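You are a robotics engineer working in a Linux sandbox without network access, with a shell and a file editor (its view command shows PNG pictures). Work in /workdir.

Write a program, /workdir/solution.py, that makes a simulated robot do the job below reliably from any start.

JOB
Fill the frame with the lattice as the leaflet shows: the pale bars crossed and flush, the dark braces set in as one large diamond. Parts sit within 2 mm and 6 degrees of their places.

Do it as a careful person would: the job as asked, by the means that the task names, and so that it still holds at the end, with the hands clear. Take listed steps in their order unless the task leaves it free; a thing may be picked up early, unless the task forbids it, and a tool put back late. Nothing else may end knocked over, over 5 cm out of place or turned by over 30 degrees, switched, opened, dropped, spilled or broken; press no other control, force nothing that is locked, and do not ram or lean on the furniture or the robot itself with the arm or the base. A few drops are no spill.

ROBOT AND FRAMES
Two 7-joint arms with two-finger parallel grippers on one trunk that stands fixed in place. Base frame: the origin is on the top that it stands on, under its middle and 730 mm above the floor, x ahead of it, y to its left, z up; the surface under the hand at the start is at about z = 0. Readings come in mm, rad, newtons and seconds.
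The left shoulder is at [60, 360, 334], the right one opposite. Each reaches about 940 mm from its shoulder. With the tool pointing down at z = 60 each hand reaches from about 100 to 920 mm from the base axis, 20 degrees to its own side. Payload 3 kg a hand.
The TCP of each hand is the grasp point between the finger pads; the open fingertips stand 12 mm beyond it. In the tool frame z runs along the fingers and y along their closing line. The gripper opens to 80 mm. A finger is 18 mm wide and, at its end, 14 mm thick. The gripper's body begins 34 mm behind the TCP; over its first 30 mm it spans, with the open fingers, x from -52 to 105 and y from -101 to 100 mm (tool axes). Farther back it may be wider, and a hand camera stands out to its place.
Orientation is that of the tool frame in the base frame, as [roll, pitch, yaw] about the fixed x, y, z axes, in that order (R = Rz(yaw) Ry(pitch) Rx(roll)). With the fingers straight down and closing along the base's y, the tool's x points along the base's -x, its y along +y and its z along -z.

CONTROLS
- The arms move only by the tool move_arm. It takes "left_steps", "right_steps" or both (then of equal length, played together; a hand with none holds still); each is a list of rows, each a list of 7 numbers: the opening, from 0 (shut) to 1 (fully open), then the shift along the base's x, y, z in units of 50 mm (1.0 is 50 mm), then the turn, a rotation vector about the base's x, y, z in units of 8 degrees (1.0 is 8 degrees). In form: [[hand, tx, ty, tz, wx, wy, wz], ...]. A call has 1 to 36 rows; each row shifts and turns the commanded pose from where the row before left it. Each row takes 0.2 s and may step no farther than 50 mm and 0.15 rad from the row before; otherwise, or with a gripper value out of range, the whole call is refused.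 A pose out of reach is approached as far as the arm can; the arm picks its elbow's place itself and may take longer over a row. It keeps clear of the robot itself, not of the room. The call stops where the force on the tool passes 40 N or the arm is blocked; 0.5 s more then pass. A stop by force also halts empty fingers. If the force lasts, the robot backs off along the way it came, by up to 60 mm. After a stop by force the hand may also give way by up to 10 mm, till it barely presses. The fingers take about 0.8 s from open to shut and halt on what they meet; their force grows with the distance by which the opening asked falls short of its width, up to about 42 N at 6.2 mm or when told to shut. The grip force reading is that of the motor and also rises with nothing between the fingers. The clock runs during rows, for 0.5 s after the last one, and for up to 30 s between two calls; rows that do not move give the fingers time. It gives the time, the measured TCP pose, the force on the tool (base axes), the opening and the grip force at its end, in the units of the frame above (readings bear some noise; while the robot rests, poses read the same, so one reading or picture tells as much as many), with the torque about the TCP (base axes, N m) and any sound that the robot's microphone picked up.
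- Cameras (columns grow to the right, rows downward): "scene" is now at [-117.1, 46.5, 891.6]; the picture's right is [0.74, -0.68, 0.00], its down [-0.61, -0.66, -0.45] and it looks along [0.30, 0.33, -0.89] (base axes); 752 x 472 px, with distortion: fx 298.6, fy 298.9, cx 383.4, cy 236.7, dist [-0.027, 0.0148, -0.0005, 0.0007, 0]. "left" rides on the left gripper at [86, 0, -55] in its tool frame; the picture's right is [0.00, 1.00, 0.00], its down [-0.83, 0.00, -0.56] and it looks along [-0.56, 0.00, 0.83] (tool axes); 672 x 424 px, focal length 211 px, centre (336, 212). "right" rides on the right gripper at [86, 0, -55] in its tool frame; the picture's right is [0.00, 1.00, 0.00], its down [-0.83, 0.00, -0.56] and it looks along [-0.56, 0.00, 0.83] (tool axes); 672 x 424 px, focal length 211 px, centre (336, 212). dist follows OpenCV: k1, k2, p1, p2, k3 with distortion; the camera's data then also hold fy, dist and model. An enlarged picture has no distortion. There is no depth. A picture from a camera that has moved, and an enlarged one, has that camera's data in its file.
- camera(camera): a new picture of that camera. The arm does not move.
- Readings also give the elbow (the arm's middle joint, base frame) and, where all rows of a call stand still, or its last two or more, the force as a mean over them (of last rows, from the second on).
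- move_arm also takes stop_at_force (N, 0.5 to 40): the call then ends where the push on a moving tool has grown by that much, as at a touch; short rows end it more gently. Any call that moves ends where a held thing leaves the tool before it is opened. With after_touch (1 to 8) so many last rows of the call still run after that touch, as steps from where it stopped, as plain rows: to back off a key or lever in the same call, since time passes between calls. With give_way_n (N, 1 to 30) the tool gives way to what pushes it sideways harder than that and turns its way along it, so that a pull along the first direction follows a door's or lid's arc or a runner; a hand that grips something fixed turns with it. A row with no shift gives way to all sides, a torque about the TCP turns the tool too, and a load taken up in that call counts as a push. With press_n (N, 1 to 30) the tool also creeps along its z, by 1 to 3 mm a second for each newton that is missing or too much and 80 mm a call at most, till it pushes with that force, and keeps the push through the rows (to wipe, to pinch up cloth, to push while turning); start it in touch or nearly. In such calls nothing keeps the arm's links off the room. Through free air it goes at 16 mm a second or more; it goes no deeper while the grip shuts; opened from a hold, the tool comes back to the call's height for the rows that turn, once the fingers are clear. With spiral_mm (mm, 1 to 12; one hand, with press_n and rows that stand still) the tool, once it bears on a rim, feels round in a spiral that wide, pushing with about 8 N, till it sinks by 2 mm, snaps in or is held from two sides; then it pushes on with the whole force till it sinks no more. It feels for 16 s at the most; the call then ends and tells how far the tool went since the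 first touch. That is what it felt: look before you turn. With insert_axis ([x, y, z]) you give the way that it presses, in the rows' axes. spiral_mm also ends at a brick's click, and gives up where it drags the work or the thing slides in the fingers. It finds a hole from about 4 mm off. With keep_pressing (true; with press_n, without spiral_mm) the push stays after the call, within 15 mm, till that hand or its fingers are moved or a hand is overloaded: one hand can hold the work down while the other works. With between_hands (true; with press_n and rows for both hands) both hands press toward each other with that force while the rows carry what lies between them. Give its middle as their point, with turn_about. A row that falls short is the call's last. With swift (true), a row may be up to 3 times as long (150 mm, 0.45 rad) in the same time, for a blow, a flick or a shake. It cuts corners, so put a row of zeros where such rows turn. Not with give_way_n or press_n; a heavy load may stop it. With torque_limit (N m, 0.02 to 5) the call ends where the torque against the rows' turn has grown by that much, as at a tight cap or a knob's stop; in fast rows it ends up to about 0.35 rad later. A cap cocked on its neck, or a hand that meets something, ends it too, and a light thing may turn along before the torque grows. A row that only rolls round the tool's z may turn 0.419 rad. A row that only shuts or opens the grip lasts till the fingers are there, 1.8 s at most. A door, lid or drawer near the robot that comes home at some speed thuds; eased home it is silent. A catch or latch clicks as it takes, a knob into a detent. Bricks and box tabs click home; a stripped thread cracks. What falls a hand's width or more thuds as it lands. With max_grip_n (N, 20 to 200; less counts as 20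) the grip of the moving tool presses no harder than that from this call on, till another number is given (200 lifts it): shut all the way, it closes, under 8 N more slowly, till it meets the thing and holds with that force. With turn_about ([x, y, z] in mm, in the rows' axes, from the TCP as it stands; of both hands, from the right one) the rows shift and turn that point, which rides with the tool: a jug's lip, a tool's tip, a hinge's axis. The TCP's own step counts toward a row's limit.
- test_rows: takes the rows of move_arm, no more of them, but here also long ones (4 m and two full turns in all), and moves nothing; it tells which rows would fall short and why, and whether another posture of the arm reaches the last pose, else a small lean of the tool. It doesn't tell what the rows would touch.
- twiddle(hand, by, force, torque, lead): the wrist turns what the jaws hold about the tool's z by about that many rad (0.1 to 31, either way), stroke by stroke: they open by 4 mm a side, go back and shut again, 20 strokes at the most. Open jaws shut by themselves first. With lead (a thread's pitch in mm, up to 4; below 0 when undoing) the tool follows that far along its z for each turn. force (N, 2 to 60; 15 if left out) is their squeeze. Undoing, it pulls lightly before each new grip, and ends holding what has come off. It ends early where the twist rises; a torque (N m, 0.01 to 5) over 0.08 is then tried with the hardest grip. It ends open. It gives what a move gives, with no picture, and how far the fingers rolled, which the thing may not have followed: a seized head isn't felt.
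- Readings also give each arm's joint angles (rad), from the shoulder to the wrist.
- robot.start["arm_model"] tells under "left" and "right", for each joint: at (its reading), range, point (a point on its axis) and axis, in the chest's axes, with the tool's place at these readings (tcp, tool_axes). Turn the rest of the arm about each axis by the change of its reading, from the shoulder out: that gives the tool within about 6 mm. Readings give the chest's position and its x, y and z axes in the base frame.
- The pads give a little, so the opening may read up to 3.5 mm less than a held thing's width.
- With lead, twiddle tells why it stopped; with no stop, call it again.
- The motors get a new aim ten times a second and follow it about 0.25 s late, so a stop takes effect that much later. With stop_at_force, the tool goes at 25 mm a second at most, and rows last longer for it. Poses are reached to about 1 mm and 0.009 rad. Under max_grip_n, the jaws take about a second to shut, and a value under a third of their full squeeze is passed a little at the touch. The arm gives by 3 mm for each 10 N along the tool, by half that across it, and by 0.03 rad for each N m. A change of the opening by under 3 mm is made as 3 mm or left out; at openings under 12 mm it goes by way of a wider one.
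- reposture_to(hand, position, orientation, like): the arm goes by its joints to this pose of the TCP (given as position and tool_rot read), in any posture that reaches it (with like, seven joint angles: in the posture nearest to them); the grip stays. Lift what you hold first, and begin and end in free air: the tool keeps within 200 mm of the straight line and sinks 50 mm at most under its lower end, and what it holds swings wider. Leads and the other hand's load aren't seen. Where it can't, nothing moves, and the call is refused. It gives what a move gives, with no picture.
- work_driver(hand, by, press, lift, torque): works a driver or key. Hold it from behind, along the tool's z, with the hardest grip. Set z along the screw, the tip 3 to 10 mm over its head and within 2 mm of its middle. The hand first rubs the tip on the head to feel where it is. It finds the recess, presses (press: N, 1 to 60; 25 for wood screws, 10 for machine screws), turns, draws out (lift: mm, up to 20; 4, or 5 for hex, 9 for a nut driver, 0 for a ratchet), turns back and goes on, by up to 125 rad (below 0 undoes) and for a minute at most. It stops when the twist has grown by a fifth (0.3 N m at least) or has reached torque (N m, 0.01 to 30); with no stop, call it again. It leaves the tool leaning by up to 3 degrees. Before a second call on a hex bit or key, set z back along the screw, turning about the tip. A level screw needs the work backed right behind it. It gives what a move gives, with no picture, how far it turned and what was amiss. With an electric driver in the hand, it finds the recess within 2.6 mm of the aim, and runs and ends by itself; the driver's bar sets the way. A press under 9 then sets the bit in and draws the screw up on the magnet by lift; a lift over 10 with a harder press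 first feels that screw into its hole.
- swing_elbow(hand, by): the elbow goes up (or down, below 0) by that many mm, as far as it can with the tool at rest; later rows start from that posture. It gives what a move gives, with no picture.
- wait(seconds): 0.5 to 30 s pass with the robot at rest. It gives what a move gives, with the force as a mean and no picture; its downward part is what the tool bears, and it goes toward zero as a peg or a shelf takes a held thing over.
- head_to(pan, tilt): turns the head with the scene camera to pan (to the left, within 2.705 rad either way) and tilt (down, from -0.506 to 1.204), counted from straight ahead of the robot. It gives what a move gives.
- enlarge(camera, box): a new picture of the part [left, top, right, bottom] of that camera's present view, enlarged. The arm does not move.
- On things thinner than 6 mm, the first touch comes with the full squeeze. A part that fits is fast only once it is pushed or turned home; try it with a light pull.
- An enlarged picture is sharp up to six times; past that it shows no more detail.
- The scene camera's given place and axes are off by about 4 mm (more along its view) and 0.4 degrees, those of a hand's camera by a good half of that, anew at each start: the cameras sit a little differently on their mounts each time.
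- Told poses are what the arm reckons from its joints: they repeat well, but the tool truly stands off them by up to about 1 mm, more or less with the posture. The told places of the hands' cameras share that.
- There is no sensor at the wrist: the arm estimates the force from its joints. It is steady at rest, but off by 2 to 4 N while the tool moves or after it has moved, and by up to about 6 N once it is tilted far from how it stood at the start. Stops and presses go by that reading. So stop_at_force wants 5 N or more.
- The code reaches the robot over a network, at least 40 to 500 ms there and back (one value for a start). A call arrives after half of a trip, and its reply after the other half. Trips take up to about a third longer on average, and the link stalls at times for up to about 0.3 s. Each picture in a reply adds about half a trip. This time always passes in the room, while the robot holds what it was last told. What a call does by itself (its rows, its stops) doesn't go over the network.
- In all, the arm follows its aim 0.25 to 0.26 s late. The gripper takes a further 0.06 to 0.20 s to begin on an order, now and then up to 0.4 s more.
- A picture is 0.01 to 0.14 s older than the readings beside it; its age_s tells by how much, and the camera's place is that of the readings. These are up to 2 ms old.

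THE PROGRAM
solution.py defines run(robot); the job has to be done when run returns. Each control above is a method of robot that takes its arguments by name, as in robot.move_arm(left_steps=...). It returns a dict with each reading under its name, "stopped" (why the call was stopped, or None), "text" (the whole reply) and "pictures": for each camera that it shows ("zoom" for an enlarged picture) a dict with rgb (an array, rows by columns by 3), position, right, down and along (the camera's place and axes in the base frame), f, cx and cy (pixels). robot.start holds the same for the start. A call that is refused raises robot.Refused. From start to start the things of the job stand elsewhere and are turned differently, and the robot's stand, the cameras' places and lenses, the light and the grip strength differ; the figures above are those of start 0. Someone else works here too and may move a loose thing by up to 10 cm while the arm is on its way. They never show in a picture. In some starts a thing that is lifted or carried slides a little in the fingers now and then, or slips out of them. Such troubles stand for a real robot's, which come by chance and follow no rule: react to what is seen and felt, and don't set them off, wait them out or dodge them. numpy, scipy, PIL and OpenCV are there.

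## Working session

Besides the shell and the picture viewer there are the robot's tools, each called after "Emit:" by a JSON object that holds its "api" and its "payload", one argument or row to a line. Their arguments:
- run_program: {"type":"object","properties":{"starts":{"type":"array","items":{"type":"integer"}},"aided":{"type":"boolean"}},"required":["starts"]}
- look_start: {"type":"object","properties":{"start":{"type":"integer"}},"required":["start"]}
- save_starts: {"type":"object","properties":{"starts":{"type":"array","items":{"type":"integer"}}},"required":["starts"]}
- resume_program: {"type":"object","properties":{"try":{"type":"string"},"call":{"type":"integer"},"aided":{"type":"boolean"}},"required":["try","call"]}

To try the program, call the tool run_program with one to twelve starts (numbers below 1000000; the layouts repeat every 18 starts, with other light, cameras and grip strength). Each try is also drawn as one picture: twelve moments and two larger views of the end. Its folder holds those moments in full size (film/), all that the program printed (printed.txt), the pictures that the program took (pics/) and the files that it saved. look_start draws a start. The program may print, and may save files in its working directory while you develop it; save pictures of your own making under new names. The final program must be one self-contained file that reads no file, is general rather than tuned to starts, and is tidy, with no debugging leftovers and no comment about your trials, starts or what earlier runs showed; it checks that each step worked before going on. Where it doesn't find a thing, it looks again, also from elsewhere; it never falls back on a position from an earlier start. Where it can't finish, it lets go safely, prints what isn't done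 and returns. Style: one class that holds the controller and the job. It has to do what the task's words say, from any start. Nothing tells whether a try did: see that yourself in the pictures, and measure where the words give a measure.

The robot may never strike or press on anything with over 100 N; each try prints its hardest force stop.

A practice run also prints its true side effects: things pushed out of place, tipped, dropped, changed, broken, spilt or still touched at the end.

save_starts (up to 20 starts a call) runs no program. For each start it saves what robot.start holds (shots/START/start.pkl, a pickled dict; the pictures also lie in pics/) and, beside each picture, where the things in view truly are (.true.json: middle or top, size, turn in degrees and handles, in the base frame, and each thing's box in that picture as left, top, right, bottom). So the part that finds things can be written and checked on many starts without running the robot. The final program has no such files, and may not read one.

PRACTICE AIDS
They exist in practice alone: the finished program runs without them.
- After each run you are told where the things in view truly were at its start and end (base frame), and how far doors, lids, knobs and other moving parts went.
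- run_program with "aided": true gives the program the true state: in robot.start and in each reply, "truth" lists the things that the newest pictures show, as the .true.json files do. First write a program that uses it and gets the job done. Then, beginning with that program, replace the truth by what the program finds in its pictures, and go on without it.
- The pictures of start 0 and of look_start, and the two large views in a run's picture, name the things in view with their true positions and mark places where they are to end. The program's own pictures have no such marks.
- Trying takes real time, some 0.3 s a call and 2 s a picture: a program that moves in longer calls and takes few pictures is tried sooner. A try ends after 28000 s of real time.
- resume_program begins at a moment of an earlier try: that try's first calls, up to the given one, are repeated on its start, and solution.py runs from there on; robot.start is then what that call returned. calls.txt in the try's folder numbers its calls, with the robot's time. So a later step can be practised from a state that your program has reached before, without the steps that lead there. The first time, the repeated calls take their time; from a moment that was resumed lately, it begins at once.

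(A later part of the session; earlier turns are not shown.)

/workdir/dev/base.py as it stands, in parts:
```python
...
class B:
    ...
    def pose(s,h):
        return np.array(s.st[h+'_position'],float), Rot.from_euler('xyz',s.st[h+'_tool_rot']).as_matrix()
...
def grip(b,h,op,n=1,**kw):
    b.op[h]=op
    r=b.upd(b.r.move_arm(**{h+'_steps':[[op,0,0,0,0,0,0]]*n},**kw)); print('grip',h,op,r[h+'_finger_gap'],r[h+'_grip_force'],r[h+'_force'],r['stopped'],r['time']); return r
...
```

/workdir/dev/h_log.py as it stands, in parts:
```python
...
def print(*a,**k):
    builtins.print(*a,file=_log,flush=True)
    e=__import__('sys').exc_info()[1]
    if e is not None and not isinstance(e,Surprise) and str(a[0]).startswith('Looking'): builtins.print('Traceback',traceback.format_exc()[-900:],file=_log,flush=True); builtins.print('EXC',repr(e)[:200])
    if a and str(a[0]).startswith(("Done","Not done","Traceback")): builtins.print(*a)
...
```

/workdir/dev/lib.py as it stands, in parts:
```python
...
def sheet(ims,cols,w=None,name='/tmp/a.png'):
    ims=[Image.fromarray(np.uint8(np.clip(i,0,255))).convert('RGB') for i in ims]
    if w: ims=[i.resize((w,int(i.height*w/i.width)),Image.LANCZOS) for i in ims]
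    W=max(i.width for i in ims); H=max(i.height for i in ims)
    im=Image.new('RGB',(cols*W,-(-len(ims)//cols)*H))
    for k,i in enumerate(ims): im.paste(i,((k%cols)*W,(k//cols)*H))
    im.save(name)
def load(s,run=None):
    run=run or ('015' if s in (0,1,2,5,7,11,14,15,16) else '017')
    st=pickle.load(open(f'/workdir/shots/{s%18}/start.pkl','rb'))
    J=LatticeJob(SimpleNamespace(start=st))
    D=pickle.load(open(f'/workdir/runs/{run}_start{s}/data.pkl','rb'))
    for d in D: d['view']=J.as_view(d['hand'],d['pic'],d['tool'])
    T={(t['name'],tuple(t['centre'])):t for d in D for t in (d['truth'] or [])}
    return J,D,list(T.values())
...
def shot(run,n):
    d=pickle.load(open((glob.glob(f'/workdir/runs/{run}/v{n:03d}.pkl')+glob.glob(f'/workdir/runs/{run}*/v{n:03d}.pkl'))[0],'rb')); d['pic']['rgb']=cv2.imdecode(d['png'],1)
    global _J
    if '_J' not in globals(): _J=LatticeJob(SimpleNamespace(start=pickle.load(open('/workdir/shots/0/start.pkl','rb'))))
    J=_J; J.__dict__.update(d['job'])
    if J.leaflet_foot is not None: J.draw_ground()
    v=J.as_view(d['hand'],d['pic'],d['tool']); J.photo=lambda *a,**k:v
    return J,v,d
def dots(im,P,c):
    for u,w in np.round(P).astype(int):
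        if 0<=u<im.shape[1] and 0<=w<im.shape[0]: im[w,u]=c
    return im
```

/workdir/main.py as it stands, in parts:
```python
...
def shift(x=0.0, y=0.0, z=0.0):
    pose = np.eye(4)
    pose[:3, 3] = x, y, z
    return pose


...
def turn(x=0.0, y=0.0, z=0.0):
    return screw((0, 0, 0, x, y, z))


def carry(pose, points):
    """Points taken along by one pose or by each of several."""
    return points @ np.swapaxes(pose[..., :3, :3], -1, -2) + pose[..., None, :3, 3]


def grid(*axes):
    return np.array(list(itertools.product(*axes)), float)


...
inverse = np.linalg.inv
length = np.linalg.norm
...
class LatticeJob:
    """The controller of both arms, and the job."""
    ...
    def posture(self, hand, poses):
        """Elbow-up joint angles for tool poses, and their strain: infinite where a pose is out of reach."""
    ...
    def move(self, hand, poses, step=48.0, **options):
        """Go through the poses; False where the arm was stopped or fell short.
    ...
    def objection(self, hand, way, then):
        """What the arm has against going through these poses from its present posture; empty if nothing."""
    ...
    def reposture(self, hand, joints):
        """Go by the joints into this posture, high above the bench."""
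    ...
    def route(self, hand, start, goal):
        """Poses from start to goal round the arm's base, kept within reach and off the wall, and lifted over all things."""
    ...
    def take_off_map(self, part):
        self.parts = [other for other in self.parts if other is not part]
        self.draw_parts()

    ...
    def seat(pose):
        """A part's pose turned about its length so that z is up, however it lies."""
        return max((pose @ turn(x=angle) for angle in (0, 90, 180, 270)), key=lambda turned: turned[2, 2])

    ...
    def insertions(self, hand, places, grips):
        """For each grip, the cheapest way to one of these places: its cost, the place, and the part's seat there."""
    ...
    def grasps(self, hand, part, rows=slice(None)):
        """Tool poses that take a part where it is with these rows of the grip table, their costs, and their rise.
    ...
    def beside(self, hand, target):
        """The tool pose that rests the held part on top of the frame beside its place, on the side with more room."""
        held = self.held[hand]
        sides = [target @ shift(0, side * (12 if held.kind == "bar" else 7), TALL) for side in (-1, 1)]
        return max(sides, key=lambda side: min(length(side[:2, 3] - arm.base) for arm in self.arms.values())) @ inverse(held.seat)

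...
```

```bash
cd /workdir; cat dev/lib.py
```

```text
import sys,pickle,time,numpy as np,json,glob,re,importlib
sys.path.insert(0,'/workdir')
np.set_printoptions(suppress=True,precision=2,linewidth=170)
from main import *
from PIL import Image, ImageDraw
def sheet(ims,cols,w=None,name='/tmp/a.png'):
    ims=[Image.fromarray(np.uint8(np.clip(i,0,255))).convert('RGB') for i in ims]
    if w: ims=[i.resize((w,int(i.height*w/i.width)),Image.LANCZOS) for i in ims]
    W=max(i.width for i in ims); H=max(i.height for i in ims)
    im=Image.new('RGB',(cols*W,-(-len(ims)//cols)*H))
    for k,i in enumerate(ims): im.paste(i,((k%cols)*W,(k//cols)*H))
    im.save(name)
def load(s,run=None):
    run=run or ('015' if s in (0,1,2,5,7,11,14,15,16) else '017')
    st=pickle.load(open(f'/workdir/shots/{s%18}/start.pkl','rb'))
    J=LatticeJob(SimpleNamespace(start=st))
    D=pickle.load(open(f'/workdir/runs/{run}_start{s}/data.pkl','rb'))
    for d in D: d['view']=J.as_view(d['hand'],d['pic'],d['tool'])
    T={(t['name'],tuple(t['centre'])):t for d in D for t in (d['truth'] or [])}
    return J,D,list(T.values())
def calibrated(s,run=None):
    J,D,T=load(s,run)
    J.frame=J.spot_frame(D[0]['view'])
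    for h in HANDS: J.fit_mount([d['view'] for d in D if d['tag']=='cal' and d['hand']==h])
    return J,D,T
def hullmask(J,v,pose,half,shrink=0):
    P=J.project(v,carry(pose,grid(*[(-a,a) for a in half])))
    m=np.zeros(v.rgb.shape[:2],np.uint8)
    cv2.fillConvexPoly(m,np.int32(cv2.convexHull(np.float32(P))*16),1,shift=4)
    if shrink>0: m=cv2.erode(m,np.ones((2*shrink+1,)*2,np.uint8))
    if shrink<0: m=cv2.dilate(m,np.ones((-2*shrink+1,)*2,np.uint8))
    return m>0
def draw(J,v,parts,rgb=None):
    im=np.uint8((v.rgb if rgb is None else rgb).clip(0,255)).copy()
    for kind,pose in parts:
        try: P=J.project(v,carry(pose,J.outline(v,kind,pose,kind=='brace')[0]))
        except Exception: continue
        for u,w in P.round().astype(int):
            if 0<=u<im.shape[1] and 0<=w<im.shape[0]: im[w,u]=(255,0,0) if kind=='bar' else (0,255,0)
    return im
def desc(p):
    return np.r_[p[:3,3],heading(p[:2,0]),math.degrees(math.asin(p[2,0])),math.degrees(math.atan2(p[2,1],p[2,2]))].round(1)
def shot(run,n):
    d=pickle.load(open((glob.glob(f'/workdir/runs/{run}/v{n:03d}.pkl')+glob.glob(f'/workdir/runs/{run}*/v{n:03d}.pkl'))[0],'rb')); d['pic']['rgb']=cv2.imdecode(d['png'],1)
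    global _J
    if '_J' not in globals(): _J=LatticeJob(SimpleNamespace(start=pickle.load(open('/workdir/shots/0/start.pkl','rb'))))
    J=_J; J.__dict__.update(d['job'])
    if J.leaflet_foot is not None: J.draw_ground()
    v=J.as_view(d['hand'],d['pic'],d['tool']); J.photo=lambda *a,**k:v
    return J,v,d
def dots(im,P,c):
    for u,w in np.round(P).astype(int):
        if 0<=u<im.shape[1] and 0<=w<im.shape[0]: im[w,u]=c
    return im
```

```bash
cd /workdir; cat > dev/t_route.py <<'E'
from lib import *
J,v,d=shot('048_start199',24)
part=min(J.parts,key=lambda p:length(p.pose[:2,3]-[168,75]))
table=J.grips['bar',False]; row=925; hand='right'
(pose,),*_=J.grasps(hand,part,[row]); seat=J.seat(part.pose)
J.held[hand]=SimpleNamespace(kind='bar',flat=False,width=5,pose=inverse(seat)@part.pose,seat=inverse(table.grip[row]),square=True)
J.take_off_map(part); J.gap[hand]=0
held=J.held[hand]
places=[p for p in J.places if not p.done and p.step==2]
(cost,),((place,target),)=J.insertions(hand,places,inverse(held.seat)[None])
b=J.beside(hand,target)
way=J.route(hand,shift(z=45)@pose,shift(z=29)@b)
q,s=J.posture(hand,np.array(way))
for p,qq in zip(way,q):
    e=carry(p@held.seat,np.array([[-95.5,0,-8],[95.5,0,-8]]))
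    print(p[:3,3].round(),e.round().ravel(),qq.round(2))
E
cd dev; python3 t_route.py
```

```text
[168. 126.  96.] [168. 170.  77. 168. -21.  77.] [ 1.38  0.45 -0.    2.07 -0.09  1.06 -3.27]
[171. 133.  96.] [177. 177.  77. 152. -12.  77.] [ 1.36  0.47 -0.    2.03 -0.04  1.08 -3.2 ]
[174. 141.  96.] [186. 184.  77. 136.  -1.  77.] [ 1.34  0.49  0.    2.    0.02  1.09 -3.12]
[178. 148.  86.] [195. 189.  68. 122.  13.  68.] [ 1.32  0.52  0.    1.97  0.07  1.08 -3.04]
[181. 155.  85.] [203. 194.  66. 108.  28.  66.] [ 1.31  0.54  0.    1.94  0.12  1.09 -2.96]
[184. 163.  85.] [211. 198.  66.  95.  46.  66.] [ 1.29  0.55  0.    1.92  0.17  1.08 -2.88]
[188. 170.  85.] [219. 202.  66.  84.  66.  66.] [ 1.27  0.56  0.    1.91  0.23  1.07 -2.8 ]
[191. 177.  85.] [227. 204.  66.  75.  88.  66.] [ 1.26  0.57  0.01  1.9   0.28  1.05 -2.72]
[195. 185.  85.] [233. 207.  66.  68. 111.  66.] [ 1.24  0.57  0.01  1.9   0.33  1.03 -2.64]
[199. 192.  85.] [240. 209.  66.  63. 136.  66.] [ 1.23  0.58  0.01  1.9   0.38  1.   -2.55]
[202. 199.  85.] [245. 211.  66.  61. 161.  66.] [ 1.22  0.58  0.01  1.9   0.43  0.97 -2.47]
[206. 206.  85.] [250. 212.  66.  61. 187.  66.] [ 1.22  0.58  0.01  1.9   0.48  0.93 -2.39]
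[210. 214.  85.] [254. 214.  66.  63. 214.  66.] [ 1.21  0.58  0.02  1.91  0.53  0.88 -2.31]
[213. 221. 385.] [258. 215. 366.  68. 240. 366.] [ 1.17  0.19  0.01  1.7   0.43  1.39 -1.94]
[217. 228. 385.] [260. 217. 366.  76. 266. 366.] [ 1.17  0.18  0.01  1.72  0.45  1.32 -1.83]
[221. 235. 385.] [262. 218. 366.  86. 291. 366.] [ 1.17  0.17  0.01  1.75  0.46  1.25 -1.72]
[225. 242. 385.] [264. 220. 366.  98. 316. 366.] [ 1.18  0.16  0.01  1.77  0.47  1.19 -1.6 ]
[229. 250. 385.] [264. 223. 366. 113. 339. 366.] [ 1.18  0.16  0.01  1.79  0.47  1.12 -1.48]
[233. 257. 385.] [265. 225. 366. 129. 360. 366.] [ 1.19  0.15  0.01  1.8   0.46  1.05 -1.36]
[237. 264. 385.] [264. 229. 366. 148. 380. 366.] [ 1.2   0.15  0.01  1.82  0.44  0.98 -1.23]
[241. 271. 385.] [264. 232. 366. 168. 398. 366.] [ 1.21  0.15  0.01  1.83  0.42  0.91 -1.09]
[245. 278. 115.] [263. 237.  96. 189. 413.  96.] [ 1.24  0.56  0.06  1.96  0.73  0.36 -1.34]
[250. 285. 115.] [261. 242.  96. 212. 426.  96.] [ 1.25  0.57  0.06  1.96  0.69  0.3  -1.17]
[254. 292. 115.] [260. 248.  96. 235. 437.  96.] [ 1.26  0.59  0.06  1.95  0.61  0.24 -0.97]
[258. 299. 115.] [258. 254.  96. 258. 445.  96.] [ 1.26  0.6   0.05  1.94  0.48  0.19 -0.73]
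[258. 299.  78.] [258. 254.  59. 258. 445.  59.] [ 1.25  0.69  0.07  1.91  0.54  0.14 -0.8 ]
```

```bash
cd /workdir; cat start0/pics/000_scene.json; python3 - <<'E'
from PIL import Image
im=Image.open('shots/0/pics/000_scene.png'); print(im.size)
im.resize((1504,944),Image.LANCZOS).save('/tmp/a.png')
E
ls runs/049_start199/pics
```

```text
{"position": [-117.1, 46.5, 891.6], "right": [0.7355, -0.6776, 0.0], "down": [-0.6057, -0.6575, -0.4482], "along": [0.3037, 0.3297, -0.8939], "f": 298.6, "cx": 383.4, "cy": 236.7, "fy": 298.9, "dist": [-0.027, 0.0148, -0.0005, 0.0007, 0], "model": "radial", "age_s": 0.026}(752, 472)
217_right.json
217_right.png
219_scene.json
219_scene.png
220_zoom.json
220_zoom.png
```

View /tmp/a.png

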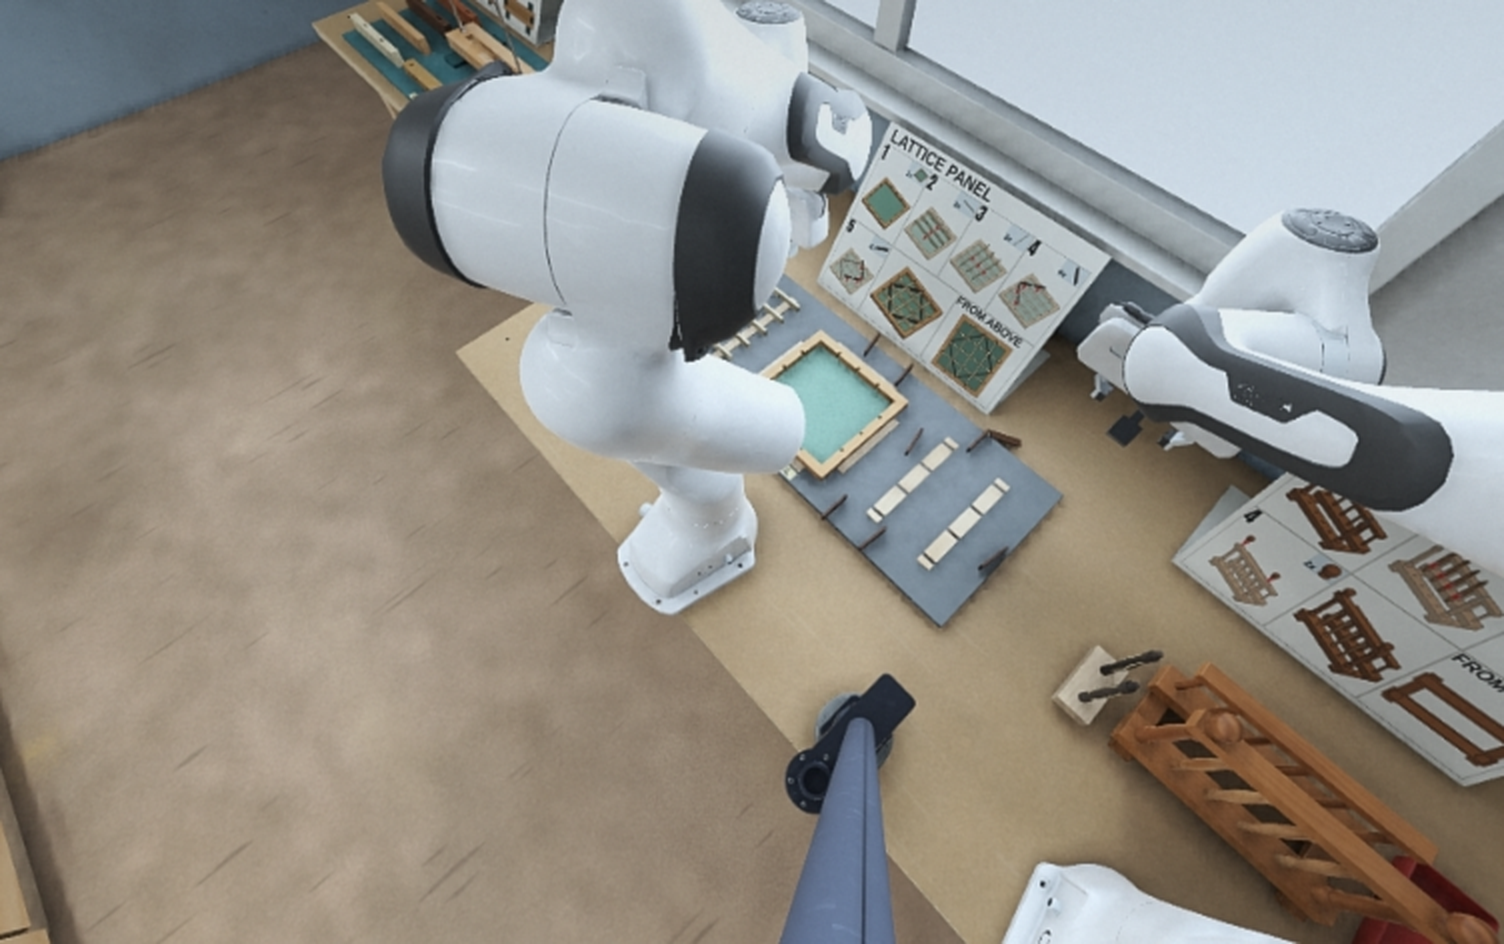

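```bash
cd /workdir; python3 - <<'E'
import json,numpy as np,cv2
c=json.load(open('shots/0/pics/000_scene.json'))
K=np.array([[c['f'],0,c['cx']],[0,c['fy'],c['cy']],[0,0,1]])
R=np.c_[c['right'],c['down'],c['along']]; P=np.array(c['position'])
def ray(u,v):
    x=cv2.undistortPoints(np.array([[[u/2,v/2]]],float),K,np.array(c['dist']))[0,0]
    return R@[x[0],x[1],1]
def at(u,v,z): r=ray(u,v); return (P+r*(z-P[2])/r[2]).round()
for n,(u,v) in dict(postfoot=(860,722),tipA=(887,676),tipB=(914,702),discL=(816,725),discR=(893,745),ring=(812,778),footfront=(757,525)).items():
    print(n,[at(u,v,z) for z in (0,30,60,100)])
for n,(u,v) in dict(shR=(803,425),shL=(520,380),shTop=(760,372),shBot=(760,472)).items(): print(n,at(u,v,334),at(u,v,370))
for v,(a,b) in {800:(826,885),870:(803,891),940:(785,893)}.items():
    print(v,[(at(a,v,z)[:2],at(b,v,z)[:2]) for z in (300,450,600)])
E
grep -h REFUSED runs/04[4678]*/log.txt | awk '{gsub(/[\[\]]/,""); print $4,$5,$6,$7}' | sort | uniq | head -70 | column -c 160
```

```text
postfoot [array([20.,  4.,  0.]), array([15.,  6., 30.]), array([10.,  7., 60.]), array([  4.,   9., 100.])]
tipA [array([93., 20.,  0.]), array([86., 21., 30.]), array([78., 22., 60.]), array([ 69.,  23., 100.])]
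tipB [array([ 94., -29.,   0.]), array([ 87., -27.,  30.]), array([ 80., -24.,  60.]), array([ 71., -21., 100.])]
discL [array([-28.,  43.,   0.]), array([-31.,  43.,  30.]), array([-34.,  43.,  60.]), array([-38.,  43., 100.])]
discR [array([ 31., -47.,   0.]), array([ 26., -44.,  30.]), array([ 21., -40.,  60.]), array([ 15., -36., 100.])]
ring [array([-78.,  -0.,   0.]), array([-80.,   1.,  30.]), array([-81.,   3.,  60.]), array([-83.,   5., 100.])]
footfront [array([112., 318.,   0.]), array([104., 309.,  30.]), array([ 96., 300.,  60.]), array([ 86., 288., 100.])]
shR [141. 269. 334.] [125. 254. 370.]
shL [-54. 530. 334.] [-58. 499. 370.]
shTop [154. 353. 334.] [137. 333. 370.]
shBot [ 68. 258. 334.] [ 56. 245. 370.]
800 [(array([-95.,  -5.]), array([-57., -40.])), (array([-100.,    8.]), array([-72., -18.])), (array([-106.,   21.]), array([-87.,   4.]))]
870 [(array([-146.,  -29.]), array([-91., -79.])), (array([-138.,  -10.]), array([-98., -47.])), (array([-131.,    9.]), array([-104.,  -15.]))]
940 [(array([-189.,  -53.]), array([-126., -112.])), (array([-171.,  -28.]), array([-123.,  -72.])), (array([-153.,   -3.]), array([-121.,  -32.]))]bash: column: command not found
```

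```bash
cd /workdir; python3 - <<'E'
from PIL import Image
a=Image.open('runs/049_start199/pics/219_scene.png'); b=Image.open('runs/049_start199/pics/220_zoom.png'); print(a.size,b.size)
im=Image.new('RGB',(a.width+b.width,max(a.height,b.height))); im.paste(a,(0,0)); im.paste(b,(a.width,0)); im.save('/tmp/a.png')
E
```

```text
(752, 472) (752, 472)
```

View /tmp/a.png

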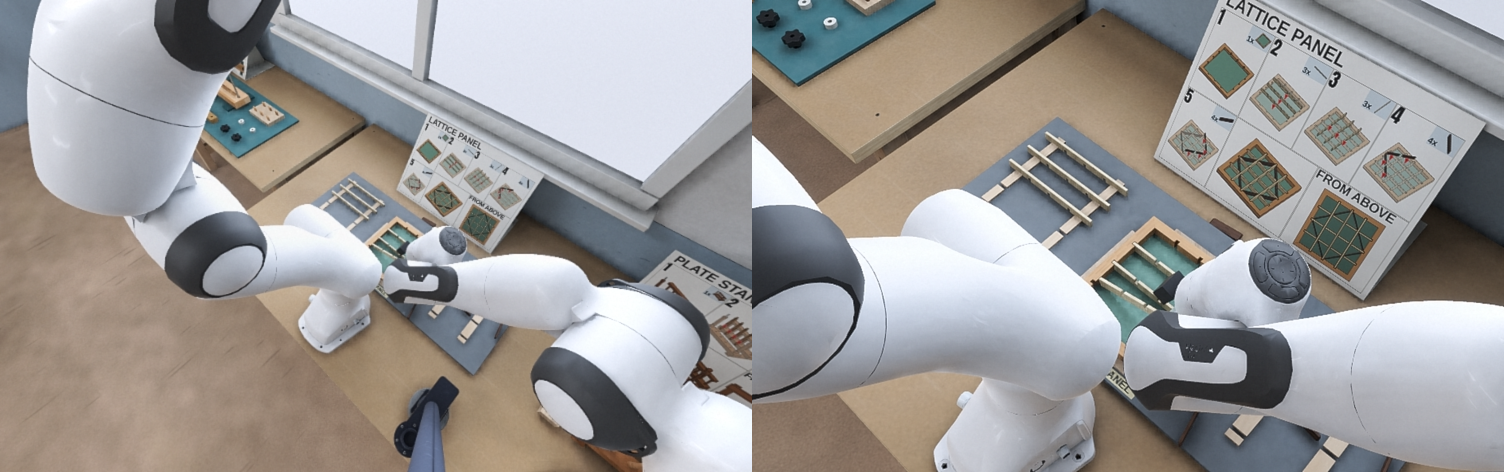

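```bash
cd /workdir; cat > solution.py <<'E'
import numpy as np
np.set_printoptions(suppress=True,precision=1,linewidth=200)
def run(robot):
    P=np.array(robot.start["right_position"]); C=P.copy()
    def go(d,n=None,test=False):
        nonlocal C
        d=np.array(d,float); n=n or int(np.ceil(np.linalg.norm(d)/12))
        rows=[[0,*(d/n/50).tolist(),0,0,0]]*n
        if test: print('   test',robot.test_rows(right_steps=rows)["text"][:260].replace("\n"," "))
        r=robot.move_arm(right_steps=rows); C=C+d
        print(d,'cmd',C,'at',np.array(r["right_position"]),'F',r["right_force"],r["stopped"],'|',[l for l in r["text"].split("\n") if "short" in l or "reach" in l][:2])
    go([0,0,40]); go([-12,0,0],test=True); go([0,10,0],test=True); go([0,8,0],test=True); go([0,-30,0]); go([0,42,0],test=True); go([0,-42,0]); go([0,80,0],test=True); go([0,-80,0]); go([-100,60,0],test=True); go([100,-60,0]); go([40,0,0])
E
```

```text
(no output)
```

Emit:
{"api": "resume_program", "payload": {
  "try": "048_start199",
  "call": 183
}}

```text
start 199: the program ran to its end; ended at 356 s after 18 calls; force stops 0; side effects: lattice bar0 is still touched; picture: runs/051_start199/film.png
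truly, at the start (base frame, mm): notched bar middle [202.0, 586.0, 19.0], turned 86.0 degrees; notched bar middle [242.0, 620.0, 19.0], turned -90.0 degrees; notched bar middle [284.0, 620.0, 19.0], turned -90.0 degrees; notched bar middle [326.0, 620.0, 19.0], turned -90.0 degrees; notched bar middle [368.0, 620.0, 19.0], turned -90.0 degrees; notched bar middle [410.0, 620.0, 19.0], turned -90.0 degrees; pointed brace middle [299.0, -24.0, 19.0], turned 10.0 degrees; pointed brace middle [333.0, 175.0, 19.0], turned 23.0 degrees; pointed brace middle [472.0, 366.0, 3.0], turned -84.0 degrees; pointed brace middle [473.0, 253.0, 8.0], turned -79.0 degrees; pointed brace middle [283.0, 88.0, 19.0], turned 81.0 degrees; pointed brace middle [403.0, 85.0, 19.0], turned 172.0 degrees; pointed brace middle [433.0, 24.0, 19.0], turned -121.0 degrees; pointed brace middle [175.0, 197.0, 19.0], turned 13.0 degrees; lattice frame middle [293.0, 350.0, 20.0], turned -90.0 degrees; lattice panel parts board middle [305.0, 350.0, 8.0], turned -90.0 degrees
truly, at the end (base frame, mm): notched bar middle [334.0, 261.0, 89.0], turned 90.0 degrees; notched bar middle [293.0, 351.0, 22.0], turned 90.0 degrees; notched bar middle [339.0, 351.0, 22.0], turned -90.0 degrees; notched bar middle [326.0, 620.0, 19.0], turned -90.0 degrees; notched bar middle [368.0, 620.0, 19.0], turned -90.0 degrees; notched bar middle [410.0, 620.0, 19.0], turned -90.0 degrees; pointed brace middle [299.0, -24.0, 19.0], turned 10.0 degrees; pointed brace middle [333.0, 175.0, 19.0], turned 23.0 degrees; pointed brace middle [472.0, 366.0, 3.0], turned -84.0 degrees; pointed brace middle [473.0, 253.0, 8.0], turned -79.0 degrees; pointed brace middle [283.0, 88.0, 19.0], turned 81.0 degrees; pointed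 brace middle [433.0, 24.0, 19.0], turned -121.0 degrees; pointed brace middle [175.0, 197.0, 19.0], turned 13.0 degrees; lattice frame middle [293.0, 351.0, 20.0], turned -90.0 degrees; lattice panel parts board middle [305.0, 350.0, 8.0], turned -90.0 degrees; lattice panel leaflet middle [604.0, 342.0, 133.0], turned -90.0 degrees
[ 0.  0. 40.] cmd [258.4 297.9 115.9] at [257.6 299.  115.4] F [-0.8, 1.2, -1.0] None | []
   test every row is in reach
[-12.   0.   0.] cmd [246.4 297.9 115.9] at [246.6 299.1 115.6] F [0.4, 0.7, -1.5] None | []
   test every row is in reach
[ 0. 10.  0.] cmd [246.4 307.9 115.9] at [245.3 308.6 115.7] F [-0.3, 0.3, -1.3] None | []
   test every row is in reach
[0. 8. 0.] cmd [246.4 315.9 115.9] at [246.4 317.  115.7] F [-0.2, 0.1, -1.2] None | []
[  0. -30.   0.] cmd [246.4 285.9 115.9] at [245.9 286.8 115.9] F [-0.1, 0.2, -0.6] None | []
   test right hand would fall short: row 4 (row 4: the arm would meet the other arm; short by 9.0 mm and 0.0 rad; no clear posture reaches the last pose from here; it does with the tool turned by [-0.192, 0.175, 0.07] rad about the base axes)
[ 0. 42.  0.] cmd [246.4 327.9 115.9] at [245.9 319.9 115.9] F [-0.4, -0.7, -0.1] None | ['right hand out of reach, approached as far as the arm can: row 4 (row 4: the arm would meet the other arm; short by 9.0 mm and 0.0 rad)']
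[  0. -42.   0.] cmd [246.4 285.9 115.9] at [245.8 277.8 116.8] F [0.3, 0.4, -1.8] None | []
   test right hand would fall short: row 4, 5, 6, 7 (row 4: the arm would meet the other arm; short by 4.0 mm and 0.0 rad; no clear posture reaches the last pose from here; it does with the tool turned by [-0.192, 0.175, 0.07] rad about the base axes)
[ 0. 80.  0.] cmd [246.4 365.9 115.9] at [246.2 319.3 115.9] F [0.6, 0.0, -0.8] None | ['right hand out of reach, approached as far as the arm can: row 4 (row 4: the arm would meet the other arm; short by 4.0 mm and 0.0 rad)']
[  0. -80.   0.] cmd [246.4 285.9 115.9] at [246.2 239.6 116. ] F [-0.3, 1.5, -1.3] None | []
   test right hand would fall short: row 6, 7, 8, 9, 10 (row 6: the arm would meet the robot's body; short by 9.0 mm and 0.0 rad; no clear posture reaches the last pose from here)
[-100.   60.    0.] cmd [146.4 345.9 115.9] at [193.6 271.  116.4] F [0.3, 0.4, -0.2] None | ["right hand out of reach, approached as far as the arm can: row 6 (row 6: the arm would meet the robot's body; short by 9.0 mm and 0.0 rad)"]
[100. -60.   0.] cmd [246.4 285.9 115.9] at [293.2 210.5 115.4] F [0.3, 0.4, -0.9] None | []
[40.  0.  0.] cmd [286.4 285.9 115.9] at [334.1 211.2 116. ] F [0.2, 0.7, -0.4] None | []
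```

```bash
cd /workdir; cp main.py solution.py; cat >> solution.py <<'E'

import pickle,re
np.set_printoptions(suppress=True,precision=1,linewidth=200)
def run(robot):
    st=dict(robot.start)
    if "arm_model" not in st: print(st.keys())
    J=LatticeJob(robot); J.gap["right"]=0; J.gap["left"]=17
    J.move("right",[shift(30,-60,60)@J.aim["right"]])
    table=J.grips["bar",False]
    for q1 in (0,-0.35,-0.7,-1.05,0.4):
        rest=J.arms["left"].rest.copy(); rest[0]=q1
        ok=J.reposture("left",rest); out=[]
        for row,yaw in ((925,90),(635,-90),(635,90),(215-5*3,90),(20,-90),(25,90)):
          for dz in (0,21):
            lim=None
            for y in range(310,420,5):
                pose=shift(246,y,22+dz)@turn(z=yaw)@table.grip[row]
                if J.objection("right",[shift(20,-40,30)@pose,pose],[]): break
                lim=y
            out.append((row,yaw,dz,lim))
        print(q1,ok,out)
E
```

```text
(no output)
```

Emit:
{"api": "resume_program", "payload": {
  "try": "048_start199",
  "call": 183
}}

```text
start 199: the program ran to its end; ended at 396 s after 405 calls; force stops 0; side effects: lattice bar0 is still touched; picture: runs/052_start199/film.png
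truly, at the start (base frame, mm): notched bar middle [202.0, 586.0, 19.0], turned 86.0 degrees; notched bar middle [242.0, 620.0, 19.0], turned -90.0 degrees; notched bar middle [284.0, 620.0, 19.0], turned -90.0 degrees; notched bar middle [326.0, 620.0, 19.0], turned -90.0 degrees; notched bar middle [368.0, 620.0, 19.0], turned -90.0 degrees; notched bar middle [410.0, 620.0, 19.0], turned -90.0 degrees; pointed brace middle [299.0, -24.0, 19.0], turned 10.0 degrees; pointed brace middle [333.0, 175.0, 19.0], turned 23.0 degrees; pointed brace middle [472.0, 366.0, 3.0], turned -84.0 degrees; pointed brace middle [473.0, 253.0, 8.0], turned -79.0 degrees; pointed brace middle [283.0, 88.0, 19.0], turned 81.0 degrees; pointed brace middle [403.0, 85.0, 19.0], turned 172.0 degrees; pointed brace middle [433.0, 24.0, 19.0], turned -121.0 degrees; pointed brace middle [175.0, 197.0, 19.0], turned 13.0 degrees; lattice frame middle [293.0, 350.0, 20.0], turned -90.0 degrees; lattice panel parts board middle [305.0, 350.0, 8.0], turned -90.0 degrees
truly, at the end (base frame, mm): notched bar middle [287.0, 288.0, 109.0], turned 90.0 degrees; notched bar middle [293.0, 351.0, 22.0], turned 90.0 degrees; notched bar middle [339.0, 351.0, 22.0], turned -90.0 degrees; notched bar middle [326.0, 620.0, 19.0], turned -90.0 degrees; notched bar middle [368.0, 620.0, 19.0], turned -90.0 degrees; notched bar middle [410.0, 620.0, 19.0], turned -90.0 degrees; pointed brace middle [299.0, -24.0, 19.0], turned 10.0 degrees; pointed brace middle [333.0, 175.0, 19.0], turned 23.0 degrees; pointed brace middle [472.0, 366.0, 3.0], turned -84.0 degrees; pointed brace middle [473.0, 253.0, 8.0], turned -79.0 degrees; pointed brace middle [283.0, 88.0, 19.0], turned 81.0 degrees; pointed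 brace middle [433.0, 24.0, 19.0], turned -121.0 degrees; pointed brace middle [175.0, 197.0, 19.0], turned 13.0 degrees; lattice frame middle [293.0, 351.0, 20.0], turned -90.0 degrees; lattice panel parts board middle [305.0, 350.0, 8.0], turned -90.0 degrees; lattice panel leaflet middle [604.0, 342.0, 133.0], turned -90.0 degrees
0 True [(925, 90, 0, 355), (925, 90, 21, 355), (635, -90, 0, 375), (635, -90, 21, 375), (635, 90, 0, None), (635, 90, 21, None), (200, 90, 0, None), (200, 90, 21, None), (20, -90, 0, 330), (20, -90, 21, 330), (25, 90, 0, 330), (25, 90, 21, 330)]
-0.35 True [(925, 90, 0, 355), (925, 90, 21, 355), (635, -90, 0, 375), (635, -90, 21, 375), (635, 90, 0, None), (635, 90, 21, None), (200, 90, 0, None), (200, 90, 21, None), (20, -90, 0, 330), (20, -90, 21, 330), (25, 90, 0, 330), (25, 90, 21, 330)]
-0.7 True [(925, 90, 0, 355), (925, 90, 21, 355), (635, -90, 0, 375), (635, -90, 21, 370), (635, 90, 0, None), (635, 90, 21, None), (200, 90, 0, None), (200, 90, 21, None), (20, -90, 0, 330), (20, -90, 21, 330), (25, 90, 0, 330), (25, 90, 21, 330)]
-1.05 True [(925, 90, 0, 355), (925, 90, 21, 355), (635, -90, 0, 375), (635, -90, 21, 375), (635, 90, 0, None), (635, 90, 21, None), (200, 90, 0, None), (200, 90, 21, None), (20, -90, 0, 330), (20, -90, 21, 330), (25, 90, 0, 330), (25, 90, 21, 330)]
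0.4 True [(925, 90, 0, 355), (925, 90, 21, 355), (635, -90, 0, 375), (635, -90, 21, 375), (635, 90, 0, None), (635, 90, 21, None), (200, 90, 0, None), (200, 90, 21, None), (20, -90, 0, 330), (20, -90, 21, 330), (25, 90, 0, 330), (25, 90, 21, 330)]
```

```bash
cd /workdir/dev; cat > t_trunk.py <<'E'
from lib import *
out=[]
J=None
for f in sorted(glob.glob('/workdir/runs/047_start2[01]*/v0[01]*.pkl')):
    d=pickle.load(open(f,'rb')); p=d['pic']
    R=np.c_[p['right'],p['down'],p['along']]; l=R.T@(np.array([50,0,20])-p['position'])
    if l[2]<=0: continue
    u=np.array([p['cx'],p['cy']])+p['f']*l[:2]/l[2]
    rgb=cv2.imdecode(d['png'],1); h,w=rgb.shape[:2]
    if 90<u[0]<w-90 and 60<u[1]<h-60: out.append((length(l),f,rgb,p,R))
out.sort(key=lambda o:o[0]); print(len(out))
ims=[]
for dist,f,rgb,p,R in out[:2]+out[len(out)//3::max(1,len(out)//3)][:2]:
    print(f,np.round(p['position']))
    for z,c in ((0,(255,0,0)),(30,(0,255,0))):
        P=np.r_[grid(np.arange(0,96,3),(-26,26),[z]),grid([95],np.arange(-26,27,3),[z])]
        l=(P-p['position'])@R; dots(rgb,np.array([p['cx'],p['cy']])+p['f']*l[:,:2]/l[:,2:],c)
    u=(np.array([50,0,20])-p['position'])@R; u=(np.array([p['cx'],p['cy']])+p['f']*u[:2]/u[2]).astype(int)
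    ims.append(rgb[max(0,u[1]-100):u[1]+100,max(0,u[0]-130):u[0]+130])
sheet(ims,2,640)
E
python3 t_trunk.py
```

```text
0Traceback (most recent call last):
  File "/workdir/dev/t_trunk.py", line 20, in <module>
    sheet(ims,2,640)
    ~~~~~^^^^^^^^^^^
  File "/workdir/dev/lib.py", line 9, in sheet
    W=max(i.width for i in ims); H=max(i.height for i in ims)
ValueError: max() iterable argument is empty
```

View /tmp/a.png

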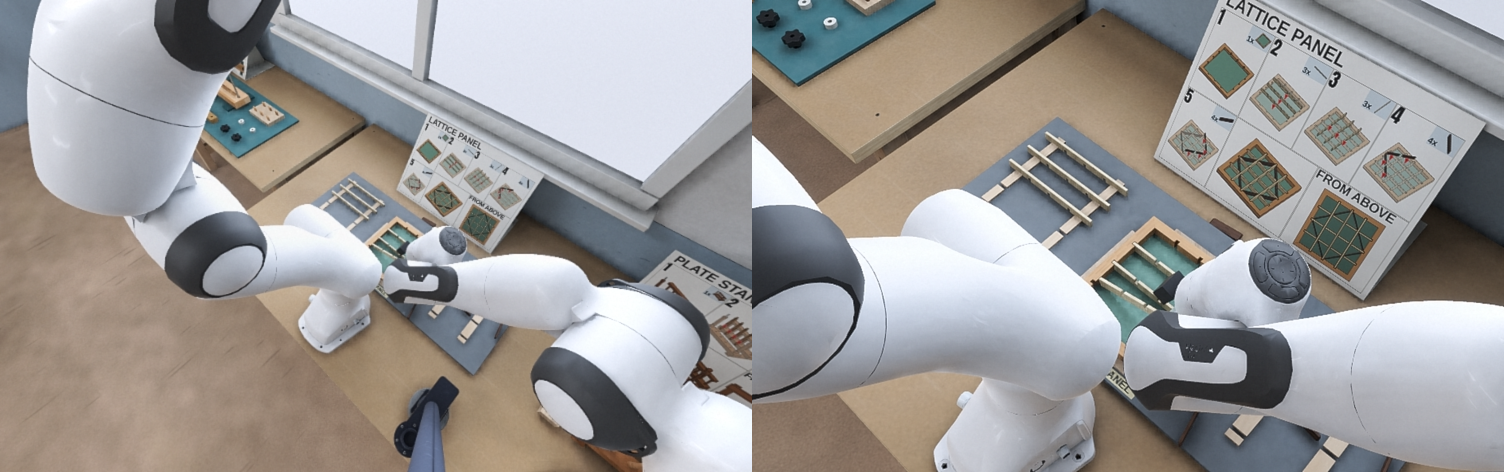

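```bash
cd /workdir/dev; sed -i "s#047_start2\[01\]\*/v0\[01\]\*#04[67]_start*/v0*#; s/90<u\[0\]<w-90 and 60<u\[1\]<h-60/25<u[0]<w-25 and 25<u[1]<h-25/" t_trunk.py; python3 t_trunk.py
```

```text
14
/workdir/runs/047_start214/v023.pkl [143.  25. 144.]
/workdir/runs/047_start213/v026.pkl [143.  69. 131.]
/workdir/runs/047_start208/v050.pkl [125. -85. 201.]
/workdir/runs/047_start211/v010.pkl [290. -70. 261.]
```

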